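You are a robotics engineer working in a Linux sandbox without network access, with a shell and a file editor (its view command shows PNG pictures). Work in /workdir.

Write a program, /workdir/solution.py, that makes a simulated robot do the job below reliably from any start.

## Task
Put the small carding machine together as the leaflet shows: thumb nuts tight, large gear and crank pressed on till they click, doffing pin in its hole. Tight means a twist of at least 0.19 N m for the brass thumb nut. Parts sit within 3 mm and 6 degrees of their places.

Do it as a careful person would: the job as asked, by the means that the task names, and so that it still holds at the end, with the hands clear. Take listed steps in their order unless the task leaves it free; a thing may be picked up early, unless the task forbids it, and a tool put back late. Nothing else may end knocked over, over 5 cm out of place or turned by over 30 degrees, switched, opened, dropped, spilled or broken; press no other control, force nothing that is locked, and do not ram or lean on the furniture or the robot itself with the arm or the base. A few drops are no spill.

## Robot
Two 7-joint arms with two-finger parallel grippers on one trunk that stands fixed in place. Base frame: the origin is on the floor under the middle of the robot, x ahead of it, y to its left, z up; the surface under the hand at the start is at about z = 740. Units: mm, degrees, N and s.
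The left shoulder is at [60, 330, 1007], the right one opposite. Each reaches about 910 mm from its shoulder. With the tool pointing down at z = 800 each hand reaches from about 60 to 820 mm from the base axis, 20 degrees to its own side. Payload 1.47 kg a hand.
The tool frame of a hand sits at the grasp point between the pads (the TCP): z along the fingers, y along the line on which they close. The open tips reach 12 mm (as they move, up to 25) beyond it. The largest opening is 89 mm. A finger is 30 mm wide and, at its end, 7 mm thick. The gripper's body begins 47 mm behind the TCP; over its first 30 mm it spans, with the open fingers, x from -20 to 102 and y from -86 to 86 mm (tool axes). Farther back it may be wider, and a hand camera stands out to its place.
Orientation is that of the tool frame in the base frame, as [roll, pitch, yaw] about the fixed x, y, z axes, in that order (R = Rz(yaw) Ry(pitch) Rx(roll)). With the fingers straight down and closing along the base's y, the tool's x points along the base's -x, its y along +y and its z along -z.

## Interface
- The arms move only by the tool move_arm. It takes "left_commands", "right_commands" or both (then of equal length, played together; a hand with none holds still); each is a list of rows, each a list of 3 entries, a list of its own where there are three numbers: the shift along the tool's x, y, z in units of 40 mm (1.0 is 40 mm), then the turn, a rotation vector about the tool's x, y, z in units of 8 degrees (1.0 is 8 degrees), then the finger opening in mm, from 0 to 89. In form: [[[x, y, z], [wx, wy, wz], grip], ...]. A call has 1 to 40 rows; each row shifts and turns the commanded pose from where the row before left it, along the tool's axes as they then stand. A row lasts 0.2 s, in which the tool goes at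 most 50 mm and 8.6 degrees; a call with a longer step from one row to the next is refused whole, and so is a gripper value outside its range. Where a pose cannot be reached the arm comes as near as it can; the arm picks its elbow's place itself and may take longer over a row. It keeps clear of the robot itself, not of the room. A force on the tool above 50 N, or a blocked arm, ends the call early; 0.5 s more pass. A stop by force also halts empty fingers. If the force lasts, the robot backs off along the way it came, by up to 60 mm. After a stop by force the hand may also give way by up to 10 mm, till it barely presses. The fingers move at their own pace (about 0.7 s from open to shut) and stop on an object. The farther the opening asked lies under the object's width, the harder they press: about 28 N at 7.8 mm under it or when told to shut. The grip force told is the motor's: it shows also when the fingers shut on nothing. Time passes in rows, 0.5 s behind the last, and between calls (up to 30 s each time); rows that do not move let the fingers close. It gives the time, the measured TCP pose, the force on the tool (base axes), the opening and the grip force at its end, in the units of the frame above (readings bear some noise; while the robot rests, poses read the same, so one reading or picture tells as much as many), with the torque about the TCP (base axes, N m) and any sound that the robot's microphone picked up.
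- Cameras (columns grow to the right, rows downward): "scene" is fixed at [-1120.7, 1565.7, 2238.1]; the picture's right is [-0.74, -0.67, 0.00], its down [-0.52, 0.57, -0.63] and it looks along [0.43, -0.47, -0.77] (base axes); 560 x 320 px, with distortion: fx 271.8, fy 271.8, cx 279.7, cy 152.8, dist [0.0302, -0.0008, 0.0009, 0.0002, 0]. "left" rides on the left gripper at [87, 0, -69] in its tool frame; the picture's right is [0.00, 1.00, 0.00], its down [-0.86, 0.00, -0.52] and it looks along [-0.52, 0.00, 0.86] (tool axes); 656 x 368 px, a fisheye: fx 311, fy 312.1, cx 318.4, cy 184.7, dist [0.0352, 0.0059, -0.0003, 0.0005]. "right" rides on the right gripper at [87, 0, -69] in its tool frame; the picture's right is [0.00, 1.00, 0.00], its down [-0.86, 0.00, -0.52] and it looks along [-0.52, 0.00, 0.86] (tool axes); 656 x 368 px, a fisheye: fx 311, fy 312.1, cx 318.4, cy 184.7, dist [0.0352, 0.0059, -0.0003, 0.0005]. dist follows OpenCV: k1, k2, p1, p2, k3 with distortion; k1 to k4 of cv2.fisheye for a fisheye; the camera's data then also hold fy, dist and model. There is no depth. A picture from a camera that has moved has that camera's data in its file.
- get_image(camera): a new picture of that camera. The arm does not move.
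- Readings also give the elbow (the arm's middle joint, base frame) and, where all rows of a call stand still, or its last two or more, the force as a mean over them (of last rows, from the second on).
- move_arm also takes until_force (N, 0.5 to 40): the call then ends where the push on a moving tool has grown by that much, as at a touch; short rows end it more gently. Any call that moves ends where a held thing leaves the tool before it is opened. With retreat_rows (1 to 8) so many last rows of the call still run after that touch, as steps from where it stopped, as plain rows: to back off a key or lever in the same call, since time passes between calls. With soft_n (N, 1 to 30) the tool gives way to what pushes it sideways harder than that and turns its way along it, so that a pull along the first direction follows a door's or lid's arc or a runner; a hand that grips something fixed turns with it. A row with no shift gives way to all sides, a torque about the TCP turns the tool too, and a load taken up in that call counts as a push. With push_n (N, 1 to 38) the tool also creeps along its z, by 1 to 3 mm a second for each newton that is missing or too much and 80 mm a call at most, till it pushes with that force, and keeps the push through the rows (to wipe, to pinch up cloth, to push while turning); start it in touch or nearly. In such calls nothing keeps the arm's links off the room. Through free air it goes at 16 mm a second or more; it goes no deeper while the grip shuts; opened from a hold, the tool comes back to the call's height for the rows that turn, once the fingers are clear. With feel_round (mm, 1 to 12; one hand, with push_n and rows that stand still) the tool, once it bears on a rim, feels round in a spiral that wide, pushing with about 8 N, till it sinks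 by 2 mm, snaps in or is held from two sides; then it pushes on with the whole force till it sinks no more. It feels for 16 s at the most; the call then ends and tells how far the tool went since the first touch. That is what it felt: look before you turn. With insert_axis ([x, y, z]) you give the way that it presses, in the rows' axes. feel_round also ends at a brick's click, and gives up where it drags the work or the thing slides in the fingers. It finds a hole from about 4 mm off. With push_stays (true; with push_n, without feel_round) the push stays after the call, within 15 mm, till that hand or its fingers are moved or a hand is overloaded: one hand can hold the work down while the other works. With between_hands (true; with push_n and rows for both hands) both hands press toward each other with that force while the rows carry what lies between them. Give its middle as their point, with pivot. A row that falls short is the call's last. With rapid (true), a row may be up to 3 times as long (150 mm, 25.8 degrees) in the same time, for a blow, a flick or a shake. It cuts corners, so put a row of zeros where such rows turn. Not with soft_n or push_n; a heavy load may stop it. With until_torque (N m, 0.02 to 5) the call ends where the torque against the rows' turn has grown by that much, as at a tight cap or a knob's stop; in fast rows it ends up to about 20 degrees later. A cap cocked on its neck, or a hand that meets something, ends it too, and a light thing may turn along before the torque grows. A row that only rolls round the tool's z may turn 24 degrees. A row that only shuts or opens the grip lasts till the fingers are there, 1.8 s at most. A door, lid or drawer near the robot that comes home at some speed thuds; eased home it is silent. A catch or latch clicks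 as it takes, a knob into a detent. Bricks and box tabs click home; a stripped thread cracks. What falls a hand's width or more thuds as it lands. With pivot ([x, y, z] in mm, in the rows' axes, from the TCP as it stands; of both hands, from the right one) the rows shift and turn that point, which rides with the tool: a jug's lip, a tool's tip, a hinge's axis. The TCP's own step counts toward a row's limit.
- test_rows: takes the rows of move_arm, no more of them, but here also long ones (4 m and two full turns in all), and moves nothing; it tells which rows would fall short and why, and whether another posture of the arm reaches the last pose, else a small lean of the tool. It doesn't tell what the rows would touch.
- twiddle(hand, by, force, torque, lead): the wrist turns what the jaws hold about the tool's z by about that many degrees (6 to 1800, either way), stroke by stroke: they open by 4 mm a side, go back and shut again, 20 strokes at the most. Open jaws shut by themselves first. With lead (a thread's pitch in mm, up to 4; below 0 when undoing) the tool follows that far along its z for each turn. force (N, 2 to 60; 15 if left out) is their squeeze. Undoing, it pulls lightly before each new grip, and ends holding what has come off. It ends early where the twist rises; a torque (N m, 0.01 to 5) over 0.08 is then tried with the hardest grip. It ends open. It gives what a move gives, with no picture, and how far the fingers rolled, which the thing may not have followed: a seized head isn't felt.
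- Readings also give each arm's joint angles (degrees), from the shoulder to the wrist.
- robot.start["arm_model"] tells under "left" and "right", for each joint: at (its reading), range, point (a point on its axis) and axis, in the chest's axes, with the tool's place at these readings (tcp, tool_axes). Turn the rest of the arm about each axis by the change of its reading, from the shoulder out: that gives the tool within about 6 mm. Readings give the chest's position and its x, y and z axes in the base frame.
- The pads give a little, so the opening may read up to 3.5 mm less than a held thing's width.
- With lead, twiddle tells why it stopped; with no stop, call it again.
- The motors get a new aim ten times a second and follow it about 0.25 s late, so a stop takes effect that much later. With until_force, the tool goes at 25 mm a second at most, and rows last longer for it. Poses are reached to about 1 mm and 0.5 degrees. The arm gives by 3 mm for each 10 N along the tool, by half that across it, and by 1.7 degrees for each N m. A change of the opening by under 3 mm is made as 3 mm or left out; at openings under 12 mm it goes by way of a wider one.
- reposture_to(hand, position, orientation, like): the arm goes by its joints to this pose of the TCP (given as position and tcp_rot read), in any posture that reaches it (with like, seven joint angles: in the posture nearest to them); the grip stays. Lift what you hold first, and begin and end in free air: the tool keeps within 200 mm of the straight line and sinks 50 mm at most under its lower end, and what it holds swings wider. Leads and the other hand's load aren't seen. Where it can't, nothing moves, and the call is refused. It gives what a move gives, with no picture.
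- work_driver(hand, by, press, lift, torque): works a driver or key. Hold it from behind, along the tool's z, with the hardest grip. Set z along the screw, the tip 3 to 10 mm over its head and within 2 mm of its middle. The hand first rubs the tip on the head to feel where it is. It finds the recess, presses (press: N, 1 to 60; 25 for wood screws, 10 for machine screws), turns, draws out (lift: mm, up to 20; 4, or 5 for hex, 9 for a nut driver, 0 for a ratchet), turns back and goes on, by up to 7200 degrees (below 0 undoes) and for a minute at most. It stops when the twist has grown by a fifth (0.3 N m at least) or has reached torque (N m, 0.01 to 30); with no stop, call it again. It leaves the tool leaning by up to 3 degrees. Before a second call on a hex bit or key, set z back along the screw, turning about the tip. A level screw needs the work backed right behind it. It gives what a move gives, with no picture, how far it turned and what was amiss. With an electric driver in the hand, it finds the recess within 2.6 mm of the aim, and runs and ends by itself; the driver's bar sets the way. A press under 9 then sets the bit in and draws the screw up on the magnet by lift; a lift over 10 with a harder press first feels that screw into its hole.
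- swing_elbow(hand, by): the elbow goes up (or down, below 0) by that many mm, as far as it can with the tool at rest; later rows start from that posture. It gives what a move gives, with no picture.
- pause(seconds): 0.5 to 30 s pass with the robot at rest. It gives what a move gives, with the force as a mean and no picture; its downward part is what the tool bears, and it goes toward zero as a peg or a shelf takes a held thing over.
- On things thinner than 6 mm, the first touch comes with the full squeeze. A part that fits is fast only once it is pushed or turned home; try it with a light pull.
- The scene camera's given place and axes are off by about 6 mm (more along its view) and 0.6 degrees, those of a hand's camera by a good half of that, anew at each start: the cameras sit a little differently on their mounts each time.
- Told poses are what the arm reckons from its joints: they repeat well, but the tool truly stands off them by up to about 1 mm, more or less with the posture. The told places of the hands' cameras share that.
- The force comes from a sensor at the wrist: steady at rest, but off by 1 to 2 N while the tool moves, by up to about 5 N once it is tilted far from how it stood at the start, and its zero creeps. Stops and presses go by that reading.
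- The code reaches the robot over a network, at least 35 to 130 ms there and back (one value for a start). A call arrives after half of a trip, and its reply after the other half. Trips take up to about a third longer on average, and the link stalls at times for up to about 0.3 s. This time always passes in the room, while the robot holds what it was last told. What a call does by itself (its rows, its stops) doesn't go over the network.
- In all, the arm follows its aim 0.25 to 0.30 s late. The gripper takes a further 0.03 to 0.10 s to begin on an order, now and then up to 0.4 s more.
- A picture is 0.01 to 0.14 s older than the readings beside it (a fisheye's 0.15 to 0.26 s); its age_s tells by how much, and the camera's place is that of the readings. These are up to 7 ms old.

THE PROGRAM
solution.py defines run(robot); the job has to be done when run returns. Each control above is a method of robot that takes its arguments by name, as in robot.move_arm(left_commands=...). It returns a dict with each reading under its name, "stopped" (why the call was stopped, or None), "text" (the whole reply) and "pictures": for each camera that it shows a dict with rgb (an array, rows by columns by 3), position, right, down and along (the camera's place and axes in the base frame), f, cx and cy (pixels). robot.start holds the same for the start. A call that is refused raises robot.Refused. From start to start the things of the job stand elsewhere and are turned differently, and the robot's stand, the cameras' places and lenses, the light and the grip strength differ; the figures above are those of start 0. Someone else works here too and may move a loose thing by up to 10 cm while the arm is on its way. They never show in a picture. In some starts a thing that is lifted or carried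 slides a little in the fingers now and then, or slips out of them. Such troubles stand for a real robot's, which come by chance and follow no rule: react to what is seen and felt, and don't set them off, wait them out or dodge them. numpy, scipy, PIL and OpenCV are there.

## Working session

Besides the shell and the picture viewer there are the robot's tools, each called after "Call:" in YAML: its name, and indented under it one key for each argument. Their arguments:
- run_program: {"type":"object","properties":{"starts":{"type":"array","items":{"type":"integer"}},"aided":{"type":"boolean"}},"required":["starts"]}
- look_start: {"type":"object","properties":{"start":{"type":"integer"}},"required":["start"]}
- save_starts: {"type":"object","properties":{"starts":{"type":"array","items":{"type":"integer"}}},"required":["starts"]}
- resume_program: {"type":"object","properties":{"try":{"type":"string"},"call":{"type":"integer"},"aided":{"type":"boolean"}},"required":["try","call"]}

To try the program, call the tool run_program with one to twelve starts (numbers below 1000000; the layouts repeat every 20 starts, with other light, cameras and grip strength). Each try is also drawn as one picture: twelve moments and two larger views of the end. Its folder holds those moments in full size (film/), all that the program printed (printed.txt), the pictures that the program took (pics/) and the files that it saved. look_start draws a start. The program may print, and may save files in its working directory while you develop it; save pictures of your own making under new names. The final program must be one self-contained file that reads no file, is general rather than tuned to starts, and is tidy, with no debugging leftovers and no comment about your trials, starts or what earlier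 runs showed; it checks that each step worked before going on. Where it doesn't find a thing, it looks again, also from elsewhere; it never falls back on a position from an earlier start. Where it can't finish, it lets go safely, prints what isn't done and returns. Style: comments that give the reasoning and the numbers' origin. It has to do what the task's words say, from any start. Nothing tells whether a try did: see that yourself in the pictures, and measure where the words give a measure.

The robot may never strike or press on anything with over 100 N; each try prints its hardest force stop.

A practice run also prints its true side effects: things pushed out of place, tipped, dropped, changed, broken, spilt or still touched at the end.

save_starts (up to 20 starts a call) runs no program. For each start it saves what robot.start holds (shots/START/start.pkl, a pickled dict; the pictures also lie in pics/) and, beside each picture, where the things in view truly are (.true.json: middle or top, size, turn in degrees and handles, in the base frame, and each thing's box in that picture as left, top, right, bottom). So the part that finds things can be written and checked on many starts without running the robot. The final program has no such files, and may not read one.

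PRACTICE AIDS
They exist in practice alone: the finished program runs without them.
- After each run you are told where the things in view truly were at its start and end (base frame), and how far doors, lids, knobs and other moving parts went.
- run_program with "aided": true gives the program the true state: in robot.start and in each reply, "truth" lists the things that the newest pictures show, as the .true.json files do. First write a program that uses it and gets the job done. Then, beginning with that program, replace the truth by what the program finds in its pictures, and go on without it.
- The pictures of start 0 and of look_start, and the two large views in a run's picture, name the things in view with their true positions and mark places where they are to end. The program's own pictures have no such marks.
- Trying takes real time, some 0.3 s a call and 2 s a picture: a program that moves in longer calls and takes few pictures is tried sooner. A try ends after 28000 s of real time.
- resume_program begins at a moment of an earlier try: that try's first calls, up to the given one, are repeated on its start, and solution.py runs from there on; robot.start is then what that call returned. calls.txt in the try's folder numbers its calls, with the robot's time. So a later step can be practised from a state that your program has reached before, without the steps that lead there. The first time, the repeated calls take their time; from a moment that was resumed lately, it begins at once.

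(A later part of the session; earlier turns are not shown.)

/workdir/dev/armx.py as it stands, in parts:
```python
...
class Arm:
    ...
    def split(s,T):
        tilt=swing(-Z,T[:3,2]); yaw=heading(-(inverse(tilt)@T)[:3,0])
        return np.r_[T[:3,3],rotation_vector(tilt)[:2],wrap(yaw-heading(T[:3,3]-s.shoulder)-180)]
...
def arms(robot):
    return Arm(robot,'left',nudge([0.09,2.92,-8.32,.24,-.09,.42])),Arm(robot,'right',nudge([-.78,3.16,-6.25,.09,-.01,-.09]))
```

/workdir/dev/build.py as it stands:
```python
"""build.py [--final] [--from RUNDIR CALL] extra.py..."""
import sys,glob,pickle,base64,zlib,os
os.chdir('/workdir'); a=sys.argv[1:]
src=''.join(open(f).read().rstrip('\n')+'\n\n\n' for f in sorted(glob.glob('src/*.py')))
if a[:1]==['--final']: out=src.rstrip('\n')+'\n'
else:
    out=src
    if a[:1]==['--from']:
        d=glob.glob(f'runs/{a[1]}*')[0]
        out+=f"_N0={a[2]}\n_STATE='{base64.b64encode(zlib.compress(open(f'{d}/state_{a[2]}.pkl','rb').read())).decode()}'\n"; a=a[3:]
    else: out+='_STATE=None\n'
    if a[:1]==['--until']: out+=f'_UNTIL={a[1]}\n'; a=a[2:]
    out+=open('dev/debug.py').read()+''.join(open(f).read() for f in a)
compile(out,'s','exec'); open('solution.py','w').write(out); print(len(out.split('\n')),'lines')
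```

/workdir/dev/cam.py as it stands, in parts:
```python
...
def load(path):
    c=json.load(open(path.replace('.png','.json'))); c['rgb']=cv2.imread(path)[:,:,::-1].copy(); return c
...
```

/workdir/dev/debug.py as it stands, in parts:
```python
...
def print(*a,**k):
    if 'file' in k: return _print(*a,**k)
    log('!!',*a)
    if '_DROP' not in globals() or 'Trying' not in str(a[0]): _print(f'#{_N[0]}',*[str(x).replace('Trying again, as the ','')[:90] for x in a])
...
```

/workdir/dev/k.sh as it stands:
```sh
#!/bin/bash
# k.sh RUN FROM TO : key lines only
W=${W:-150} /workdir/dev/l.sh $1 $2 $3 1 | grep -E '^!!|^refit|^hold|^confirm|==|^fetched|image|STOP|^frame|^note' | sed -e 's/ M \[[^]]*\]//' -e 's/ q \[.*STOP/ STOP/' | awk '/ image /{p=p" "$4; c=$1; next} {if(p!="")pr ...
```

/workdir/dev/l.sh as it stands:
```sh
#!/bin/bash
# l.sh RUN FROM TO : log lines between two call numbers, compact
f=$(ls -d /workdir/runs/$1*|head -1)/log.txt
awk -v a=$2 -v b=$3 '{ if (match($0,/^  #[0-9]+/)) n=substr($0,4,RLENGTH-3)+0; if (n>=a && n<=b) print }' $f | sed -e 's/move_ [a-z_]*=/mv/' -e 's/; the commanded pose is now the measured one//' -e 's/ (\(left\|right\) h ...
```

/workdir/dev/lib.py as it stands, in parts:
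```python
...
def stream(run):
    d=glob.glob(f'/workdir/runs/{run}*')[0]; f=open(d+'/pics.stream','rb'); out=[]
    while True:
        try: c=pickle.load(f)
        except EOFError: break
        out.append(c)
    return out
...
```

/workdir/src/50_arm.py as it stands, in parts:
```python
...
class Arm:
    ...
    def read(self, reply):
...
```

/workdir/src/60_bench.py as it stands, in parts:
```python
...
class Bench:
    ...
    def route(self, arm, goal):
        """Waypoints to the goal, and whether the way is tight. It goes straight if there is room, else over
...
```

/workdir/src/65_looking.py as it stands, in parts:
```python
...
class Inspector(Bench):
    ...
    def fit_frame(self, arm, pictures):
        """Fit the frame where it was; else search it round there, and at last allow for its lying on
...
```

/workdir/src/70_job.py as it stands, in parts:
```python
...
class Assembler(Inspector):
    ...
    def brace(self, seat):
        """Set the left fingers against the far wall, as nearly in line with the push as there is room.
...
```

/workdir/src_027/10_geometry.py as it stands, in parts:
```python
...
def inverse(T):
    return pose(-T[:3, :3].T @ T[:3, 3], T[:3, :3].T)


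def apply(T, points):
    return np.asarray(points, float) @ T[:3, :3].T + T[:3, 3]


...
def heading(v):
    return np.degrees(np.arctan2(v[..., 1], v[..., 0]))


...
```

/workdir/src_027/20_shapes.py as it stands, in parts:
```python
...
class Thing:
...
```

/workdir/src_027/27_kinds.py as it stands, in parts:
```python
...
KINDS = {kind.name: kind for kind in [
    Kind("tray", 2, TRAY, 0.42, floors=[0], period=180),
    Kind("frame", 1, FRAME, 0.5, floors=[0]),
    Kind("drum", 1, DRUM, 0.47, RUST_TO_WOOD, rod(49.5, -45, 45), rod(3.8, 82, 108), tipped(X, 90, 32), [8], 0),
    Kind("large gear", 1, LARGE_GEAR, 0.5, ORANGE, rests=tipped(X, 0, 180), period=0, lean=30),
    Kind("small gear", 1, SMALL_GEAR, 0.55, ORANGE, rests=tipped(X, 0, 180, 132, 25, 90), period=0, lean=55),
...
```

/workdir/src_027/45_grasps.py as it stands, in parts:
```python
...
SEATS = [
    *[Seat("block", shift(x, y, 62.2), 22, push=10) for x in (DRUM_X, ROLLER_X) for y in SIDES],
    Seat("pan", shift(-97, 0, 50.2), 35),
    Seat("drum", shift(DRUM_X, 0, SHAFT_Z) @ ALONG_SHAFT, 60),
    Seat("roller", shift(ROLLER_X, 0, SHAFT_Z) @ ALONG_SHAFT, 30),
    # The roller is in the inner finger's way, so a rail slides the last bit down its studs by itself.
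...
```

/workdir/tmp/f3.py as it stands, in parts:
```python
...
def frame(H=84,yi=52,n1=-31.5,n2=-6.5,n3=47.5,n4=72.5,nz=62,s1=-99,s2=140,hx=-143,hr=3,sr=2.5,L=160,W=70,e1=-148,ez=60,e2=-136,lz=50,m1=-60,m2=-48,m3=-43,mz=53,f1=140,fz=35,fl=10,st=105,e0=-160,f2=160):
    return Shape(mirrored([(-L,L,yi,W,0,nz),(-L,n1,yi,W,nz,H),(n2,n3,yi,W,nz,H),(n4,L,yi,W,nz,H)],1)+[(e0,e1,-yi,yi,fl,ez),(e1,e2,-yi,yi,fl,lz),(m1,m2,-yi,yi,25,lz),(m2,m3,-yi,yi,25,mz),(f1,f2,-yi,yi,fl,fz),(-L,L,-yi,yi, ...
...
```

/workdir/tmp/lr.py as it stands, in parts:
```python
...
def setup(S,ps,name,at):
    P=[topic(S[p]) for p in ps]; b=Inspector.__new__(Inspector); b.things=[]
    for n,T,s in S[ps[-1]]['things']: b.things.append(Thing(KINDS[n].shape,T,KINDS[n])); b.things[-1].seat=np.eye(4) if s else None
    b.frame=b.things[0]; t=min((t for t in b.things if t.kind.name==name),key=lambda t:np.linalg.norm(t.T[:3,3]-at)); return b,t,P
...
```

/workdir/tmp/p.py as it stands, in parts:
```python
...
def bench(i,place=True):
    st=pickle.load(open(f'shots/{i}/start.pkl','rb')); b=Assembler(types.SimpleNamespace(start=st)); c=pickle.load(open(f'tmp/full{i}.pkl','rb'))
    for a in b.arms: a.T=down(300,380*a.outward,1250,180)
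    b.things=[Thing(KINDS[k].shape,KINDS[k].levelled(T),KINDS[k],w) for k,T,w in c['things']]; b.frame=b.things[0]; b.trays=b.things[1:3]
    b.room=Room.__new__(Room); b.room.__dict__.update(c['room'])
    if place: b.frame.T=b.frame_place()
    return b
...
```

```bash
cd /workdir && cat > tmp/lr4.py <<'E'
src=open('tmp/lr.py').read().split("if __name__")[0]; exec(src)
S=stream('027_start149')
for ps in ([68,69],[68,69,70,71,72]):
    b,t,P=setup(S,ps,'frame',np.zeros(3)); b.trays=b.things[1:3]
    b.things=[Thing(KINDS[n].shape,T,KINDS[n]) for n,T,s in S[67]['things']]; b.frame=b.things[0]; b.trays=b.things[1:3]
    for x,(n,T,s) in zip(b.things,S[67]['things']):
        if s: x.seat=inverse(b.frame.T)@x.T
    t0=time.time(); F=b.frame.T; print(b.fit_frame(None,P),b.frame.worth,F[:3,3],b.frame.T[:3,3],heading(b.frame.T[:3,0]),time.time()-t0)
E
python3 tmp/lr4.py; ls runs/027_start152*/state* runs/027_start154*/state* | tr '\n' ' '; grep '== STEP\|!!' runs/027_start15[24]*/log.txt | tail -32 | cut -c1-150
```

```text
False 0.38758957303961455 [560.32 -24.87 740.  ] [560.32 -24.87 740.  ] -0.6489197865185579 8.928102493286133
True 0.7330333470782974 [560.32 -24.87 740.  ] [571.18  10.07 740.  ] 10.338188106897787 8.225242853164673
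runs/027_start152/state_134.pkl runs/027_start152/state_165.pkl runs/027_start152/state_206.pkl runs/027_start152/state_235.pkl runs/027_start152/state_264.pkl runs/027_start152/state_298.pkl runs/027_start152/state_370.pkl runs/027_start152/state_404.pkl runs/027_start152/state_449.pkl runs/027_start152/state_479.pkl runs/027_start152/state_514.pkl runs/027_start152/state_550.pkl runs/027_start152/state_612.pkl runs/027_start152/state_725.pkl runs/027_start152/state_88.pkl runs/027_start154/state_131.pkl runs/027_start154/state_162.pkl runs/027_start154/state_195.pkl runs/027_start154/state_226.pkl runs/027_start154/state_259.pkl runs/027_start154/state_291.pkl runs/027_start154/state_362.pkl runs/027_start154/state_446.pkl runs/027_start154/state_495.pkl runs/027_start154/state_524.pkl runs/027_start154/state_562.pkl runs/027_start154/state_599.pkl runs/027_start154/state_629.pkl runs/027_start154/state_692.pkl runs/027_start154/state_85.pkl runs/027_start152/log.txt:== STEP 5 pan call 264 real 689 cpu 64
runs/027_start152/log.txt:== STEP 6 drum call 298 real 763 cpu 66
runs/027_start152/log.txt:== STEP 7 roller call 370 real 895 cpu 72
runs/027_start152/log.txt:== STEP 8 rail call 404 real 963 cpu 76
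runs/027_start152/log.txt:== STEP 9 rail call 449 real 1042 cpu 78
runs/027_start152/log.txt:== STEP 10 nut call 479 real 1097 cpu 80
runs/027_start152/log.txt:== STEP 11 nut call 514 real 1523 cpu 89
runs/027_start152/log.txt:== STEP 12 nut call 550 real 1929 cpu 97
runs/027_start152/log.txt:== STEP 13 nut call 612 real 2373 cpu 113
runs/027_start152/log.txt:== STEP 14 small gear call 725 real 2944 cpu 180
runs/027_start152/log.txt:!! Trying again,as there is no room to hold the frame.
runs/027_start152/log.txt:!! Trying again,as there is no room to hold the frame.
runs/027_start152/log.txt:!! STOPPED at step 14 there is no room to hold the frame
runs/027_start154/log.txt:== STEP 0 frame call 85 real 260 cpu 35
runs/027_start154/log.txt:== STEP 1 block call 131 real 361 cpu 37
runs/027_start154/log.txt:== STEP 2 block call 162 real 461 cpu 66
runs/027_start154/log.txt:== STEP 3 block call 195 real 519 cpu 68
runs/027_start154/log.txt:== STEP 4 block call 226 real 575 cpu 70
runs/027_start154/log.txt:== STEP 5 pan call 259 real 695 cpu 98
runs/027_start154/log.txt:== STEP 6 drum call 291 real 763 cpu 100
runs/027_start154/log.txt:== STEP 7 roller call 362 real 881 cpu 103
runs/027_start154/log.txt:!! Trying again,as the frame is not where it was.
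runs/027_start154/log.txt:== STEP 8 rail call 446 real 1109 cpu 137
runs/027_start154/log.txt:== STEP 9 rail call 495 real 1192 cpu 139
runs/027_start154/log.txt:== STEP 10 nut call 524 real 1244 cpu 141
runs/027_start154/log.txt:== STEP 11 nut call 562 real 1632 cpu 151
runs/027_start154/log.txt:== STEP 12 nut call 599 real 2040 cpu 159
runs/027_start154/log.txt:== STEP 13 nut call 629 real 2395 cpu 168
runs/027_start154/log.txt:== STEP 14 small gear call 692 real 2849 cpu 193
runs/027_start154/log.txt:!! Trying again,as there is no room to hold the frame.
runs/027_start154/log.txt:!! Trying again,as there is no room to hold the frame.
runs/027_start154/log.txt:!! STOPPED at step 14 there is no room to hold the frame
```

```bash
cd /workdir && cat > tmp/br.py <<'E'
import sys; A=sys.argv[1:]; sys.argv=sys.argv[:1]
exec(open('tmp/p.py').read().split("if __name__")[0])
np.set_printoptions(precision=1,suppress=True,linewidth=200)
for f in 'runs/027_start152/state_725.pkl','runs/027_start154/state_692.pkl':
    b=bench(0,False); st=pickle.load(open(f,'rb')); b.things=[]
    for n,T,seat,w in st['things']: t=Thing(KINDS[n].shape,T,KINDS[n],w); t.seat=seat; b.things.append(t)
    b.frame,b.trays=b.things[0],b.things[1:3]; b.room.__dict__.update(st['room']); L=b.arms[0]
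    print([(t.kind.name,apply(inverse(b.frame.T),t.middle).round()) for t in b.things if t.seat is None and np.linalg.norm(t.middle-b.frame.middle)<250])
    b.visit=lambda arm,T:(b.route(arm,T),print('visit',(inverse(b.frame.T)@T)[:3,3],arm.grip)); L.creep=lambda g,*k:k[0]==3
    for seat in SEATS[13:16]:
        t0=time.time(); b.bracing=False; b.brace(seat); print(seat.name,b.bracing,round(time.time()-t0,1))
E
python3 tmp/br.py; rm -rf src_028; cp -r src src_028; python3 dev/build.py
```

```text
[('frame', array([ 0.,  0., 53.])), ('tray', array([ 45., 229.,   6.])), ('rack', array([ 33., 155.,  18.])), ('pin', array([ 34., 120.,  64.])), ('post', array([ 34., 194.,  55.])), ('post', array([ 33., 158.,  55.]))]
visit [ 60.   99.  118.5] 75
small gear True 1.3
visit [-19.   91.  118.5] 50
large gear True 1.9
visit [ 60.   99.  118.5] 75
crank True 1.4
[('frame', array([ 0., -0., 53.])), ('tray', array([ 48., 223.,   6.])), ('rack', array([ 22., 153.,  18.])), ('pin', array([ 15., 118.,  63.])), ('post', array([ 22., 155.,  54.])), ('post', array([ 30., 191.,  55.]))]
visit [ 60.   91.  118.5] 35
small gear True 3.1
visit [ -4.   99.  118.5] 75
large gear True 1.9
visit [ 60.   91.  118.5] 35
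crank True 3.1
2388 lines
```

Call:
run_program:
  starts: [162,163,164,165,166,167,168,169,170,171,172,176]

```text
start 162: the program ran to its end; ended at 2269 s after 1066 calls; force stops 0; side effects: none; picture: runs/028_start162/film.png
truly, at the start (base frame, mm): carder frame middle [554.0, 4.0, 792.0], turned -34.0 degrees; bronze bearing block middle [499.0, 344.0, 757.0], turned -88.0 degrees; bronze bearing block middle [474.0, 243.0, 757.0], turned 3.0 degrees; bronze bearing block middle [444.0, 342.0, 757.0], turned -88.0 degrees; bronze bearing block middle [403.0, 235.0, 757.0], turned -88.0 degrees; white feed pan middle [640.0, 273.0, 767.0], turned -88.0 degrees; small toothed roller middle [606.0, -252.0, 767.0], turned -83.0 degrees; large toothed drum middle [613.0, -377.0, 800.0], turned -83.0 degrees; dark cap rail middle [555.0, 445.0, 759.0], turned 2.0 degrees; black brush post middle [520.0, 305.0, 795.0], turned -88.0 degrees; dark cap rail middle [557.0, 401.0, 759.0], turned 2.0 degrees; black brush post middle [522.0, 269.0, 795.0], turned -88.0 degrees; small orange gear middle [482.0, -404.0, 755.0], turned -123.0 degrees; small packing brush middle [615.0, 357.0, 760.0], turned -88.0 degrees; red doffing pin middle [525.0, 231.0, 805.0], turned -88.0 degrees; brass thumb nut middle [387.0, 437.0, 755.0], turned -88.0 degrees
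truly, at the end (base frame, mm): carder frame middle [525.0, 95.0, 792.0], turned -3.0 degrees; bronze bearing block middle [510.0, 157.0, 813.0], turned -3.0 degrees; bronze bearing block middle [588.0, 152.0, 813.0], turned 177.0 degrees; bronze bearing block middle [502.0, 35.0, 813.0], turned 176.0 degrees; white feed pan middle [427.0, 100.0, 811.0], turned -3.0 degrees; small toothed roller middle [505.0, 89.0, 818.0], turned -4.0 degrees; large toothed drum middle [584.0, 77.0, 818.0], turned -4.0 degrees; dark cap rail middle [542.0, 32.0, 830.0], turned -3.0 degrees; black brush post middle [588.0, 152.0, 861.0], turned 104.0 degrees; dark cap rail middle [549.0, 153.0, 830.0], turned -3.0 degrees; black brush post middle [581.0, 30.0, 861.0], turned -90.0 degrees; small orange gear middle [579.0, 8.0, 818.0], turned 176.0 degrees; small packing brush middle [586.0, 91.0, 887.0], turned 177.0 degrees; red doffing pin middle [385.0, 164.0, 828.0], turned 104.0 degrees; brass thumb nut middle [661.0, 25.0, 845.0], turned 91.0 degrees; brass thumb nut middle [422.0, 40.0, 845.0], turned -102.0 degrees
#410 right arm did not get through: out of reach.
#1061 done 21

start 163: the program ran to its end; ended at 2153 s after 1006 calls; force stops 0; side effects: none; picture: runs/028_start163/film.png
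truly, at the start (base frame, mm): carder frame middle [434.0, 1.0, 792.0], turned -162.0 degrees; bronze bearing block middle [402.0, 320.0, 757.0], turned -90.0 degrees; bronze bearing block middle [382.0, 272.0, 757.0], turned 23.0 degrees; bronze bearing block middle [347.0, 320.0, 757.0], turned -90.0 degrees; bronze bearing block middle [302.0, 215.0, 757.0], turned -90.0 degrees; white feed pan middle [541.0, 244.0, 767.0], turned -90.0 degrees; small toothed roller middle [521.0, -218.0, 767.0], turned -93.0 degrees; large toothed drum middle [507.0, -342.0, 800.0], turned -93.0 degrees; dark cap rail middle [533.0, 455.0, 746.0], turned 0.0 degrees; black brush post middle [422.0, 280.0, 795.0], turned -90.0 degrees; dark cap rail middle [528.0, 386.0, 758.0], turned 7.0 degrees; black brush post middle [422.0, 244.0, 795.0], turned -90.0 degrees; small orange gear middle [371.0, -360.0, 755.0], turned -93.0 degrees; small packing brush middle [519.0, 329.0, 760.0], turned -90.0 degrees; red doffing pin middle [424.0, 206.0, 805.0], turned -90.0 degrees; brass thumb nut middle [278.0, 416.0, 755.0], turned -107.0 degrees
truly, at the end (base frame, mm): carder frame middle [458.0, 50.0, 792.0], turned 6.0 degrees; bronze bearing block middle [523.0, -5.0, 813.0], turned -174.0 degrees; bronze bearing block middle [432.0, 109.0, 813.0], turned 6.0 degrees; bronze bearing block middle [445.0, -13.0, 813.0], turned -174.0 degrees; white feed pan middle [360.0, 39.0, 811.0], turned 6.0 degrees; small toothed roller middle [439.0, 41.0, 818.0], turned 6.0 degrees; large toothed drum middle [518.0, 42.0, 818.0], turned 6.0 degrees; dark cap rail middle [471.0, 113.0, 830.0], turned 6.0 degrees; black brush post middle [524.0, -5.0, 861.0], turned -73.0 degrees;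 dark cap rail middle [485.0, -9.0, 830.0], turned 6.0 degrees; black brush post middle [511.0, 117.0, 861.0], turned 108.0 degrees; small orange gear middle [525.0, -27.0, 818.0], turned 6.0 degrees; small packing brush middle [517.0, 56.0, 887.0], turned -174.0 degrees; red doffing pin middle [309.0, 96.0, 828.0], turned 21.0 degrees; brass thumb nut middle [590.0, 126.0, 845.0], turned 107.0 degrees; brass thumb nut middle [353.0, 100.0, 845.0], turned 51.0 degrees
#1000 done 21

start 164: the program ran to its end; ended at 2242 s after 1082 calls; force stops 1, the hardest at 50 N; side effects: none; picture: runs/028_start164/film.png
truly, at the start (base frame, mm): carder frame middle [533.0, -184.0, 792.0], turned 7.0 degrees; bronze bearing block middle [528.0, 218.0, 757.0], turned -169.0 degrees; bronze bearing block middle [497.0, 103.0, 757.0], turned -31.0 degrees; bronze bearing block middle [476.0, 197.0, 757.0], turned -86.0 degrees; bronze bearing block middle [477.0, 154.0, 757.0], turned -180.0 degrees; white feed pan middle [675.0, 134.0, 767.0], turned -86.0 degrees; small toothed roller middle [643.0, -434.0, 767.0], turned -94.0 degrees; large toothed drum middle [626.0, -558.0, 800.0], turned -94.0 degrees; dark cap rail middle [584.0, 304.0, 759.0], turned 4.0 degrees; black brush post middle [553.0, 162.0, 795.0], turned -86.0 degrees; dark cap rail middle [605.0, 271.0, 759.0], turned -177.0 degrees; black brush post middle [556.0, 126.0, 795.0], turned -86.0 degrees; small orange gear middle [490.0, -572.0, 755.0], turned -94.0 degrees; small packing brush middle [647.0, 218.0, 760.0], turned -86.0 degrees; red doffing pin middle [560.0, 89.0, 805.0], turned -86.0 degrees; brass thumb nut middle [399.0, 296.0, 755.0], turned 45.0 degrees
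truly, at the end (base frame, mm): carder frame middle [523.0, -61.0, 792.0], turned -6.0 degrees; bronze bearing block middle [497.0, -120.0, 813.0], turned 174.0 degrees; bronze bearing block middle [510.0, 2.0, 813.0], turned -6.0 degrees; bronze bearing block middle [576.0, -128.0, 813.0], turned -6.0 degrees; white feed pan middle [425.0, -52.0, 811.0], turned -6.0 degrees; small toothed roller middle [503.0, -66.0, 818.0], turned -6.0 degrees; large toothed drum middle [581.0, -82.0, 818.0], turned -6.0 degrees; dark cap rail middle [537.0, -124.0, 830.0], turned -6.0 degrees; black brush post middle [588.0, -6.0, 861.0], turned -167.0 degrees; dark cap rail middle [549.0, -2.0, 830.0], turned 174.0 degrees; black brush post middle [576.0, -129.0, 861.0], turned -77.0 degrees; small orange gear middle [573.0, -150.0, 818.0], turned 149.0 degrees; small packing brush middle [583.0, -68.0, 887.0], turned 175.0 degrees; red doffing pin middle [386.0, 13.0, 828.0], turned -88.0 degrees; brass thumb nut middle [656.0, -136.0, 845.0], turned 136.0 degrees; brass thumb nut middle [668.0, -14.0, 845.0], turned 142.0 degrees
#385 right arm did not get through: stopped in row 4 (right hand): the held thing left the tool
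#634 nut is stuck.
#635 nut has left the fingers.
#1076 done 21

start 165: the program ran to its end; ended at 1547 s after 706 calls; force stops 0; side effects: frame tray is still touched; picture: runs/028_start165/film.png
truly, at the start (base frame, mm): carder frame middle [527.0, 84.0, 792.0], turned -89.0 degrees; bronze bearing block middle [407.0, 312.0, 757.0], turned 23.0 degrees; bronze bearing block middle [407.0, 360.0, 757.0], turned -90.0 degrees; bronze bearing block middle [397.0, 420.0, 757.0], turned -90.0 degrees; bronze bearing block middle [355.0, 357.0, 757.0], turned 9.0 degrees; white feed pan middle [591.0, 344.0, 767.0], turned -90.0 degrees; small toothed roller middle [558.0, -180.0, 767.0], turned -79.0 degrees; large toothed drum middle [574.0, -305.0, 800.0], turned -79.0 degrees; dark cap rail middle [524.0, 528.0, 759.0], turned -6.0 degrees; black brush post middle [472.0, 380.0, 795.0], turned -90.0 degrees; dark cap rail middle [512.0, 475.0, 759.0], turned 0.0 degrees; black brush post middle [472.0, 344.0, 795.0], turned -90.0 degrees; small orange gear middle [447.0, -354.0, 755.0], turned -79.0 degrees; small packing brush middle [569.0, 429.0, 760.0], turned -90.0 degrees; red doffing pin middle [474.0, 306.0, 805.0], turned -90.0 degrees; brass thumb nut middle [437.0, 418.0, 755.0], turned 87.0 degrees
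truly, at the end (base frame, mm): carder frame middle [532.0, 142.0, 792.0], turned -6.0 degrees; bronze bearing block middle [507.0, 83.0, 813.0], turned 174.0 degrees; bronze bearing block middle [585.0, 75.0, 813.0], turned -6.0 degrees; white feed pan middle [438.0, 152.0, 813.0], turned -6.0 degrees; small toothed roller middle [512.0, 135.0, 818.0], turned -6.0 degrees; large toothed drum middle [590.0, 120.0, 818.0], turned -6.0 degrees; dark cap rail middle [547.0, 79.0, 830.0], turned -6.0 degrees; black brush post middle [472.0, 380.0, 795.0], turned -90.0 degrees; dark cap rail middle [559.0, 200.0, 830.0], turned -6.0 degrees; black brush post middle [472.0, 344.0, 795.0], turned -90.0 degrees; small orange gear middle [447.0, -354.0, 755.0], turned -79.0 degrees; small packing brush middle [569.0, 429.0, 760.0], turned -90.0 degrees; red doffing pin middle [475.0, 305.0, 805.0], turned -90.0 degrees; brass thumb nut middle [428.0, 91.0, 845.0], turned -30.0 degrees; brass thumb nut middle [678.0, 188.0, 845.0], turned -107.0 degrees; brass thumb nut middle [440.0, 213.0, 845.0], turned 134.0 degrees
#397 roller has left the fingers.
#653 fingers met something on their way to the nut.
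#680 fingers met something on their way to the nut.
#706 STOPPED at step 13 the fingers met something on their way to the nut

start 166: the program ran to its end; ended at 2258 s after 1049 calls; force stops 0; side effects: none; picture: runs/028_start166/film.png
truly, at the start (base frame, mm): carder frame middle [495.0, -63.0, 792.0], turned -179.0 degrees; bronze bearing block middle [453.0, 284.0, 757.0], turned -91.0 degrees; bronze bearing block middle [434.0, 201.0, 757.0], turned 78.0 degrees; bronze bearing block middle [402.0, 258.0, 757.0], turned -50.0 degrees; bronze bearing block middle [351.0, 181.0, 757.0], turned -91.0 degrees; white feed pan middle [590.0, 205.0, 767.0], turned -91.0 degrees; small toothed roller middle [582.0, -335.0, 767.0], turned -107.0 degrees; large toothed drum middle [538.0, -452.0, 800.0], turned -107.0 degrees; dark cap rail middle [584.0, 376.0, 758.0], turned 179.0 degrees; black brush post middle [472.0, 244.0, 795.0], turned -91.0 degrees; dark cap rail middle [514.0, 338.0, 759.0], turned -1.0 degrees; black brush post middle [471.0, 208.0, 795.0], turned -91.0 degrees; small orange gear middle [384.0, -450.0, 755.0], turned 89.0 degrees; small packing brush middle [570.0, 290.0, 760.0], turned -91.0 degrees; red doffing pin middle [472.0, 170.0, 805.0], turned -91.0 degrees; brass thumb nut middle [347.0, 383.0, 755.0], turned -91.0 degrees
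truly, at the end (base frame, mm): carder frame middle [465.0, 25.0, 792.0], turned 6.0 degrees; bronze bearing block middle [530.0, -30.0, 813.0], turned -174.0 degrees; bronze bearing block middle [440.0, 85.0, 813.0], turned 6.0 degrees; bronze bearing block middle [452.0, -37.0, 813.0], turned -175.0 degrees; white feed pan middle [367.0, 15.0, 811.0], turned 6.0 degrees; small toothed roller middle [446.0, 16.0, 818.0], turned 5.0 degrees; large toothed drum middle [526.0, 15.0, 818.0], turned 6.0 degrees; dark cap rail middle [480.0, 88.0, 830.0], turned -174.0 degrees; black brush post middle [519.0, 92.0, 861.0], turned -162.0 degrees; dark cap rail middle [491.0, -34.0, 830.0], turned 6.0 degrees; black brush post middle [531.0, -31.0, 861.0], turned 108.0 degrees; small orange gear middle [532.0, -54.0, 818.0], turned 5.0 degrees; small packing brush middle [525.0, 31.0, 887.0], turned -175.0 degrees; red doffing pin middle [317.0, 72.0, 828.0], turned 26.0 degrees; brass thumb nut middle [360.0, 76.0, 845.0], turned 93.0 degrees; brass thumb nut middle [372.0, -45.0, 845.0], turned 162.0 degrees
#1043 done 21

start 167: the program ran to its end; ended at 2184 s after 1025 calls; force stops 0; side effects: none; picture: runs/028_start167/film.png
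truly, at the start (base frame, mm): carder frame middle [482.0, 30.0, 792.0], turned -27.0 degrees; bronze bearing block middle [446.0, 354.0, 757.0], turned -90.0 degrees; bronze bearing block middle [400.0, 294.0, 757.0], turned -90.0 degrees; bronze bearing block middle [389.0, 366.0, 757.0], turned 52.0 degrees; bronze bearing block middle [418.0, 243.0, 757.0], turned 1.0 degrees; white feed pan middle [584.0, 278.0, 767.0], turned -90.0 degrees; small toothed roller middle [539.0, -302.0, 767.0], turned -92.0 degrees; large toothed drum middle [526.0, -427.0, 800.0], turned -92.0 degrees; dark cap rail middle [506.0, 453.0, 759.0], turned 0.0 degrees; black brush post middle [466.0, 314.0, 795.0], turned -90.0 degrees; dark cap rail middle [506.0, 409.0, 759.0], turned 0.0 degrees; black brush post middle [465.0, 278.0, 795.0], turned -90.0 degrees; small orange gear middle [401.0, -413.0, 755.0], turned 178.0 degrees; small packing brush middle [563.0, 363.0, 760.0], turned -90.0 degrees; red doffing pin middle [467.0, 240.0, 805.0], turned -90.0 degrees; brass thumb nut middle [338.0, 451.0, 755.0], turned -90.0 degrees
truly, at the end (base frame, mm): carder frame middle [482.0, 62.0, 792.0], turned 2.0 degrees; bronze bearing block middle [544.0, 2.0, 813.0], turned -178.0 degrees; bronze bearing block middle [462.0, 123.0, 813.0], turned -178.0 degrees; bronze bearing block middle [465.0, 0.0, 813.0], turned 1.0 degrees; white feed pan middle [385.0, 59.0, 811.0], turned 2.0 degrees; small toothed roller middle [463.0, 54.0, 818.0], turned 1.0 degrees; large toothed drum middle [542.0, 47.0, 818.0], turned 2.0 degrees; dark cap rail middle [504.0, 2.0, 830.0], turned 2.0 degrees; black brush post middle [544.0, 3.0, 861.0], turned 106.0 degrees; dark cap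 rail middle [501.0, 124.0, 830.0], turned 2.0 degrees; black brush post middle [541.0, 125.0, 861.0], turned -84.0 degrees; small orange gear middle [544.0, -22.0, 818.0], turned -178.0 degrees; small packing brush middle [542.0, 64.0, 887.0], turned -178.0 degrees; red doffing pin middle [337.0, 119.0, 828.0], turned 16.0 degrees; brass thumb nut middle [624.0, 5.0, 845.0], turned 148.0 degrees; brass thumb nut middle [621.0, 127.0, 845.0], turned 153.0 degrees
#178 block has left the fingers.
#1020 done 21

start 168: the program ran to its end; ended at 1765 s after 815 calls; force stops 0; side effects: none; picture: runs/028_start168/film.png
truly, at the start (base frame, mm): carder frame middle [463.0, 39.0, 792.0], turned -88.0 degrees; bronze bearing block middle [414.0, 390.0, 757.0], turned -89.0 degrees; bronze bearing block middle [369.0, 330.0, 757.0], turned -89.0 degrees; bronze bearing block middle [359.0, 390.0, 757.0], turned -89.0 degrees; bronze bearing block middle [315.0, 284.0, 757.0], turned -89.0 degrees; white feed pan middle [553.0, 315.0, 767.0], turned -89.0 degrees; small toothed roller middle [520.0, -231.0, 767.0], turned -89.0 degrees; large toothed drum middle [514.0, -356.0, 800.0], turned -89.0 degrees; dark cap rail middle [510.0, 483.0, 759.0], turned 3.0 degrees; black brush post middle [434.0, 350.0, 795.0], turned -89.0 degrees; dark cap rail middle [473.0, 446.0, 759.0], turned 1.0 degrees; black brush post middle [434.0, 314.0, 795.0], turned -89.0 degrees; small orange gear middle [378.0, -403.0, 755.0], turned -101.0 degrees; small packing brush middle [531.0, 400.0, 760.0], turned -89.0 degrees; red doffing pin middle [437.0, 276.0, 805.0], turned -89.0 degrees; brass thumb nut middle [349.0, 501.0, 755.0], turned 23.0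 degrees
truly, at the end (base frame, mm): carder frame middle [462.0, 39.0, 792.0], turned 5.0 degrees; bronze bearing block middle [438.0, 98.0, 813.0], turned -175.0 degrees; bronze bearing block middle [517.0, 105.0, 813.0], turned -175.0 degrees; white feed pan middle [364.0, 31.0, 811.0], turned 5.0 degrees; small toothed roller middle [444.0, 28.0, 818.0], turned 5.0 degrees; large toothed drum middle [523.0, 28.0, 818.0], turned 5.0 degrees; dark cap rail middle [487.0, -21.0, 830.0], turned 5.0 degrees; black brush post middle [434.0, 350.0, 795.0], turned -90.0 degrees; dark cap rail middle [478.0, 101.0, 830.0], turned 5.0 degrees; black brush post middle [434.0, 314.0, 795.0], turned -90.0 degrees; small packing brush middle [531.0, 400.0, 760.0], turned -89.0 degrees; red doffing pin middle [437.0, 276.0, 805.0], turned -89.0 degrees; brass thumb nut middle [358.0, 91.0, 845.0], turned 175.0 degrees; brass thumb nut middle [259.0, 285.0, 751.0], turned 18.0 degrees; large orange gear middle [351.0, -241.0, 760.0], turned -89.0 degrees; small crank middle [315.0, -365.0, 774.0], turned 1.0 degrees
#214 left arm did not get through: stopped in row 3 (left hand): the held thing left the tool; 
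#701 right arm did not get through: out of reach.
#758 right arm did not get through: out of reach.
#815 STOPPED at step 13 the right arm did not get through: out of reach

start 169: the program ran to its end; ended at 2092 s after 1016 calls; force stops 0; side effects: none; picture: runs/028_start169/film.png
truly, at the start (base frame, mm): carder frame middle [604.0, -133.0, 792.0], turned -24.0 degrees; bronze bearing block middle [552.0, 220.0, 757.0], turned -90.0 degrees; bronze bearing block middle [508.0, 126.0, 757.0], turned 163.0 degrees; bronze bearing block middle [497.0, 220.0, 757.0], turned -90.0 degrees; bronze bearing block middle [451.0, 145.0, 757.0], turned -173.0 degrees; white feed pan middle [691.0, 144.0, 767.0], turned -90.0 degrees; small toothed roller middle [660.0, -404.0, 767.0], turned -90.0 degrees; large toothed drum middle [652.0, -529.0, 800.0], turned -90.0 degrees; dark cap rail middle [612.0, 319.0, 759.0], turned 0.0 degrees; black brush post middle [572.0, 180.0, 795.0], turned -90.0 degrees; dark cap rail middle [612.0, 275.0, 759.0], turned 0.0 degrees; black brush post middle [572.0, 144.0, 795.0], turned -90.0 degrees; small orange gear middle [508.0, -543.0, 755.0], turned 53.0 degrees; small packing brush middle [669.0, 229.0, 760.0], turned -90.0 degrees; red doffing pin middle [574.0, 106.0, 805.0], turned -90.0 degrees; brass thumb nut middle [444.0, 317.0, 755.0], turned -90.0 degrees
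truly, at the end (base frame, mm): carder frame middle [564.0, -19.0, 792.0], turned 0.0 degrees; bronze bearing block middle [624.0, -80.0, 813.0], turned 179.0 degrees; bronze bearing block middle [545.0, 42.0, 813.0], turned 180.0 degrees; bronze bearing block middle [544.0, -80.0, 813.0], turned 0.0 degrees; white feed pan middle [466.0, -20.0, 811.0], turned 0.0 degrees; small toothed roller middle [544.0, -26.0, 818.0], turned 0.0 degrees; large toothed drum middle [624.0, -34.0, 818.0], turned 0.0 degrees; dark cap rail middle [584.0, -80.0, 830.0], turned 0.0 degrees; black brush post middle [624.0, 42.0, 861.0], turned -165.0 degrees; dark cap rail middle [585.0, 42.0, 830.0], turned 0.0 degrees; black brush post middle [624.0, -80.0, 861.0], turned -134.0 degrees; small orange gear middle [623.0, -102.0, 818.0], turned 0.0 degrees; small packing brush middle [624.0, -19.0, 887.0], turned -180.0 degrees; red doffing pin middle [421.0, 42.0, 828.0], turned -91.0 degrees; brass thumb nut middle [465.0, 42.0, 845.0], turned 5.0 degrees; brass thumb nut middle [704.0, 42.0, 845.0], turned 53.0 degrees
#1011 done 21

start 170: the program ran to its end; ended at 2332 s after 1081 calls; force stops 0; side effects: none; picture: runs/028_start170/film.png
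truly, at the start (base frame, mm): carder frame middle [506.0, -7.0, 792.0], turned -170.0 degrees; bronze bearing block middle [452.0, 370.0, 757.0], turned -90.0 degrees; bronze bearing block middle [407.0, 310.0, 757.0], turned -90.0 degrees; bronze bearing block middle [397.0, 370.0, 757.0], turned -90.0 degrees; bronze bearing block middle [352.0, 265.0, 757.0], turned -90.0 degrees; white feed pan middle [591.0, 294.0, 767.0], turned -90.0 degrees; small toothed roller middle [577.0, -257.0, 767.0], turned -95.0 degrees; large toothed drum middle [559.0, -381.0, 800.0], turned -95.0 degrees; dark cap rail middle [534.0, 457.0, 759.0], turned 20.0 degrees; black brush post middle [472.0, 330.0, 795.0], turned -90.0 degrees; dark cap rail middle [280.0, 268.0, 746.0], turned 91.0 degrees; black brush post middle [472.0, 294.0, 795.0], turned -90.0 degrees; small orange gear middle [416.0, -349.0, 755.0], turned 87.0 degrees; small packing brush middle [569.0, 379.0, 760.0], turned -90.0 degrees; red doffing pin middle [474.0, 256.0, 805.0], turned -90.0 degrees; brass thumb nut middle [324.0, 509.0, 751.0], turned 42.0 degrees
truly, at the end (base frame, mm): carder frame middle [509.0, 112.0, 792.0], turned -4.0 degrees; bronze bearing block middle [564.0, 46.0, 813.0], turned 176.0 degrees; bronze bearing block middle [495.0, 174.0, 813.0], turned 176.0 degrees; bronze bearing block middle [485.0, 52.0, 813.0], turned -5.0 degrees; white feed pan middle [411.0, 118.0, 811.0], turned -4.0 degrees; small toothed roller middle [489.0, 106.0, 818.0], turned -5.0 degrees; large toothed drum middle [567.0, 92.0, 818.0], turned -4.0 degrees; dark cap rail middle [534.0, 171.0, 830.0], turned -4.0 degrees; black brush post middle [564.0, 46.0, 861.0], turned -94.0 degrees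; dark cap rail middle [525.0, 49.0, 830.0], turned -4.0 degrees; black brush post middle [574.0, 168.0, 861.0], turned 100.0 degrees; small orange gear middle [562.0, 24.0, 818.0], turned 176.0 degrees; small packing brush middle [570.0, 107.0, 887.0], turned 176.0 degrees; red doffing pin middle [370.0, 184.0, 828.0], turned 9.0 degrees; brass thumb nut middle [644.0, 40.0, 845.0], turned -73.0 degrees; brass thumb nut middle [405.0, 58.0, 845.0], turned 101.0 degrees
#1076 done 21

start 171: the program ran to its end; ended at 2170 s after 1014 calls; force stops 0; side effects: none; picture: runs/028_start171/film.png
truly, at the start (base frame, mm): carder frame middle [483.0, 39.0, 792.0], turned -45.0 degrees; bronze bearing block middle [452.0, 370.0, 757.0], turned -90.0 degrees; bronze bearing block middle [342.0, 321.0, 757.0], turned 76.0 degrees; bronze bearing block middle [395.0, 352.0, 757.0], turned -123.0 degrees; bronze bearing block middle [352.0, 265.0, 757.0], turned -90.0 degrees; white feed pan middle [591.0, 294.0, 767.0], turned -90.0 degrees; small toothed roller middle [545.0, -212.0, 767.0], turned -91.0 degrees; large toothed drum middle [536.0, -337.0, 800.0], turned -91.0 degrees; dark cap rail middle [503.0, 499.0, 758.0], turned -8.0 degrees; black brush post middle [472.0, 330.0, 795.0], turned -90.0 degrees; dark cap rail middle [512.0, 425.0, 759.0], turned 0.0 degrees; black brush post middle [472.0, 294.0, 795.0], turned -90.0 degrees; small orange gear middle [397.0, -382.0, 755.0], turned 82.0 degrees; small packing brush middle [569.0, 379.0, 760.0], turned -90.0 degrees; red doffing pin middle [474.0, 256.0, 805.0], turned -90.0 degrees; brass thumb nut middle [344.0, 467.0, 755.0], turned -90.0 degrees
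truly, at the end (base frame, mm): carder frame middle [481.0, 56.0, 792.0], turned 0.0 degrees; bronze bearing block middle [542.0, -5.0, 813.0], turned -179.0 degrees; bronze bearing block middle [461.0, 117.0, 813.0], turned 0.0 degrees; bronze bearing block middle [462.0, -6.0, 813.0], turned 0.0 degrees; white feed pan middle [383.0, 55.0, 811.0], turned 1.0 degrees; small toothed roller middle [461.0, 49.0, 818.0], turned 0.0 degrees; large toothed drum middle [541.0, 42.0, 818.0], turned 1.0 degrees; dark cap rail middle [502.0, -5.0, 830.0], turned 0.0 degrees; black brush post middle [541.0, 117.0, 861.0], turned -90.0 degrees; dark cap rail middle [501.0, 117.0, 830.0], turned 1.0 degrees; black brush post middle [541.0, -5.0, 861.0], turned -90.0 degrees; small orange gear middle [542.0, -27.0, 818.0], turned -179.0 degrees; small packing brush middle [541.0, 56.0, 887.0], turned -180.0 degrees; red doffing pin middle [337.0, 116.0, 828.0], turned -90.0 degrees; brass thumb nut middle [381.0, 116.0, 845.0], turned -166.0 degrees; brass thumb nut middle [382.0, -6.0, 845.0], turned -159.0 degrees
#1009 done 21

start 172: the program ran to its end; ended at 2205 s after 1069 calls; force stops 0; side effects: none; picture: runs/028_start172/film.png
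truly, at the start (base frame, mm): carder frame middle [576.0, -98.0, 792.0], turned 18.0 degrees; bronze bearing block middle [552.0, 220.0, 757.0], turned -90.0 degrees; bronze bearing block middle [510.0, 130.0, 757.0], turned 162.0 degrees; bronze bearing block middle [497.0, 220.0, 757.0], turned -90.0 degrees; bronze bearing block middle [452.0, 115.0, 757.0], turned -90.0 degrees; white feed pan middle [691.0, 144.0, 767.0], turned -90.0 degrees; small toothed roller middle [667.0, -398.0, 767.0], turned -91.0 degrees; large toothed drum middle [658.0, -523.0, 800.0], turned -91.0 degrees; dark cap rail middle [612.0, 319.0, 759.0], turned 0.0 degrees; black brush post middle [572.0, 180.0, 795.0], turned -90.0 degrees; dark cap rail middle [612.0, 275.0, 759.0], turned 0.0 degrees; black brush post middle [572.0, 144.0, 795.0], turned -90.0 degrees; small orange gear middle [523.0, -546.0, 755.0], turned -91.0 degrees; small packing brush middle [669.0, 229.0, 760.0], turned -90.0 degrees; red doffing pin middle [574.0, 106.0, 805.0], turned -90.0 degrees; brass thumb nut middle [432.0, 359.0, 752.0], turned 164.0 degrees
truly, at the end (base frame, mm): carder frame middle [546.0, -12.0, 792.0], turned 0.0 degrees; bronze bearing block middle [606.0, -74.0, 813.0], turned 179.0 degrees; bronze bearing block middle [528.0, 49.0, 813.0], turned 0.0 degrees; bronze bearing block middle [607.0, 49.0, 813.0], turned 0.0 degrees; bronze bearing block middle [527.0, -74.0, 813.0], turned 180.0 degrees; white feed pan middle [448.0, -13.0, 811.0], turned 0.0 degrees; small toothed roller middle [527.0, -19.0, 818.0], turned -1.0 degrees; large toothed drum middle [606.0, -27.0, 818.0], turned -1.0 degrees; dark cap rail middle [566.0, -73.0, 830.0], turned 0.0 degrees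; black brush post middle [607.0, 49.0, 861.0], turned -90.0 degrees; dark cap rail middle [567.0, 49.0, 830.0], turned 0.0 degrees; black brush post middle [605.0, -74.0, 861.0], turned -126.0 degrees; small orange gear middle [605.0, -96.0, 818.0], turned -1.0 degrees; small packing brush middle [606.0, -13.0, 887.0], turned 180.0 degrees; red doffing pin middle [404.0, 50.0, 828.0], turned -92.0 degrees; brass thumb nut middle [686.0, -74.0, 845.0], turned 101.0 degrees
#1064 done 21

start 176: the program ran to its end; ended at 2397 s after 1187 calls; force stops 0; side effects: none; picture: runs/028_start176/film.png
truly, at the start (base frame, mm): carder frame middle [590.0, -104.0, 792.0], turned -120.0 degrees; bronze bearing block middle [565.0, 235.0, 757.0], turned -89.0 degrees; bronze bearing block middle [528.0, 150.0, 757.0], turned 84.0 degrees; bronze bearing block middle [510.0, 234.0, 757.0], turned -89.0 degrees; bronze bearing block middle [467.0, 128.0, 757.0], turned -89.0 degrees; white feed pan middle [705.0, 161.0, 767.0], turned -89.0 degrees; small toothed roller middle [685.0, -390.0, 767.0], turned -85.0 degrees; large toothed drum middle [688.0, -515.0, 800.0], turned -85.0 degrees; dark cap rail middle [624.0, 334.0, 759.0], turned 1.0 degrees; black brush post middle [586.0, 195.0, 795.0], turned -89.0 degrees; dark cap rail middle [625.0, 290.0, 759.0], turned 1.0 degrees; black brush post middle [586.0, 159.0, 795.0], turned -89.0 degrees; small orange gear middle [543.0, -517.0, 755.0], turned -114.0 degrees; small packing brush middle [682.0, 245.0, 760.0], turned -89.0 degrees; red doffing pin middle [589.0, 121.0, 805.0], turned -89.0 degrees; brass thumb nut middle [462.0, 344.0, 755.0], turned 96.0 degrees
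truly, at the end (base frame, mm): carder frame middle [561.0, -14.0, 792.0], turned 1.0 degrees; bronze bearing block middle [622.0, -75.0, 813.0], turned -179.0 degrees; bronze bearing block middle [541.0, 46.0, 813.0], turned 1.0 degrees; bronze bearing block middle [543.0, -76.0, 813.0], turned -179.0 degrees; white feed pan middle [464.0, -16.0, 811.0], turned 1.0 degrees; small toothed roller middle [542.0, -22.0, 818.0], turned 1.0 degrees; large toothed drum middle [621.0, -28.0, 818.0], turned 1.0 degrees; dark cap rail middle [582.0, -75.0, 830.0], turned 1.0 degrees; black brush post middle [620.0, 48.0, 861.0], turned 105.0 degrees; dark cap rail middle [581.0, 47.0, 830.0], turned 1.0 degrees; black brush post middle [622.0, -75.0, 861.0], turned -135.0 degrees; small orange gear middle [622.0, -97.0, 818.0], turned -179.0 degrees; small packing brush middle [622.0, -14.0, 887.0], turned -179.0 degrees; red doffing pin middle [417.0, 44.0, 828.0], turned -89.0 degrees; brass thumb nut middle [464.0, -77.0, 845.0], turned 89.0 degrees; brass thumb nut middle [703.0, -73.0, 845.0], turned -99.0 degrees
#473 right arm did not get through: stopped (right hand): the held thing left the tool; the com
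#1182 done 21
```

```bash
cd /workdir; ls runs/028_start165 | head -40 | tr '\n' ' '; dev/k.sh 028_start165 255 420 | cut -c1-170
```

```text
calls.txt film film.png log.txt pics pics.stream printed.txt solution.py state_132.pkl state_166.pkl state_198.pkl state_230.pkl state_263.pkl state_315.pkl state_381.pkl state_453.pkl state_502.pkl state_532.pkl state_567.pkl state_603.pkl state_639.pkl state_86.pkl (#263 P46 P47) confirm block [-0.9,-0.5,-0.2,-0,-0,0.2] w 0.47
confirm block [-1.7,-0.6,-0.2,0.4,0.6,0.5] w 0.54
== STEP 5 pan call 263 real 641 cpu 50
(#270 P48 P49) refit pan True <[591.8,344.1,746.4] hx-90 z[0,-0,1]> by [-0.1,0.7,0.3,0.4,0.1,-0.1] w 0.57 [0.6,0.5]
(#273 P50) refit pan True <[591.7,343.8,747.1] hx-90.1 z[0,0,1]> by [-0.1,-0.3,0.6,-0,0,-0.2] w 0.56 [0.59,0.51,0.54]
fetched pan left final True tilt 0.2 goal <[438.3,152.4,790.2] hx-6.3 z[-0,0,1]>
(#283 P51) hold pan [-0.19,0.04,0.07] [0.02,0.07,0.08] agree [0.73,0.75] frame 0.4
  #293 t460 l mv14 until_f=3.5 [391.2,154.3,863.1] [-180,0.6,83.7] F [-0.1,1,0] w 2.9 25 STOP 4: 
  #295 t463 l mv14 until_f=3.5 [391.8,162.1,863.3] [180,0,83.6] F [0.4,0.9,0.1] w 2.9 24.9 STOP 
  #297 t466 l mv14 until_f=3.5 [390.2,153.5,863.5] [180,0.3,84.1] F [-0.1,1.3,-0.2] w 2.9 25.4 STOP 
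(#299 P52) hold pan [-0.03,0.02,0.01] [-0.04,0.11,-0] agree [0.78,0.78] frame 0.44
  #301 t471 l mv16 until_f=3.5 [391.4,157.8,863.6] [-180,0.2,83.6] F [0.4,1,0.3] w 2.9 25 STOP 6: to
  #303 t474 l mv14 until_f=3.5 [391.4,159.1,863.5] [179.9,0.2,83.9] F [0.3,1,0.5] w 2.9 25 STOP 4
(#315 P53 P54) confirm pan [0.1,-0.6,1.1,0.2,-0.7,-0] w 0.56
confirm pan [0.4,-1.5,1.3,-0.4,-2.1,0.1] w 0.61
== STEP 6 drum call 315 real 737 cpu 51
(#331 P55 P56) frame right True <[531.7,142.1,740] hx-5.8 z[0,0,1]> by [-3.1,0.3,0,0,0,0.5] w 0.67
(#340 P57 P58) refit drum True <[589.8,-301.8,800.1] hx-79.2 z[-0.982,-0.188,0]> by [0.7,-0.6,0.6,-0,0,0.2] w 0.49 [0.43,0.51]
(#348 P59) refit drum True <[589.7,-301.8,800] hx-79.1 z[-0.982,-0.19,0]> by [-0.2,-0,-0.1,-0,0,0.1] w 0.49 [0.44,0.54,0.42]
fetched drum right final True tilt 65.8 goal <[591.4,136,818] hx-5.8 z[-0.101,-0.995,0]>
(#362 P60) hold drum [-0.27,-0.26,0.1] [0.02,-2.37,-0.18] agree [0.36,0.64] frame 0.37
(#381 P61 P62) confirm drum [-0.1,0.1,0.1,0,0,-0.2] w 0.46
confirm drum [0.4,-0.9,-1.2,0.6,-0,-0.9] w 0.53
== STEP 7 roller call 381 real 829 cpu 56
(#389 P63 P64) refit roller True <[565.2,-178.5,766.2] hx-79.3 z[-0.983,-0.185,0.02]> by [-0.3,-0.1,-1.2,-0.2,0.7,-0.7] w 0.45 [0.4,0.47]
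(#393 P65) refit roller True <[565.2,-178.5,766.2] hx-79.4 z[-0.983,-0.184,0.02]> by [0,0.1,0,0,-0,-0.1] w 0.44 [0.4,0.47,0.38]
  #397 t604 r mv9 until_f=15 [476.8,-199.4,811.4] [-164.9,1,10.4] F [0,0,0.5] w 0 21.5 STOP 8:
!! Trying again,as the roller has left the fingers.
(#408 P66 P67) frame right True <[531.8,142.2,740] hx-5.8 z[0,-0,1]> by [0.2,0.1,0,0,-0,0] w 0.64
(#418 P68 P69 P70) refit roller True <[563.2,-178.5,766.5] hx-78.8 z[-0.981,-0.194,-0]> by [4.2,2.8,8.6,0,-0,-78.8] w 0.44 [0.37,0.41,0.45]
```

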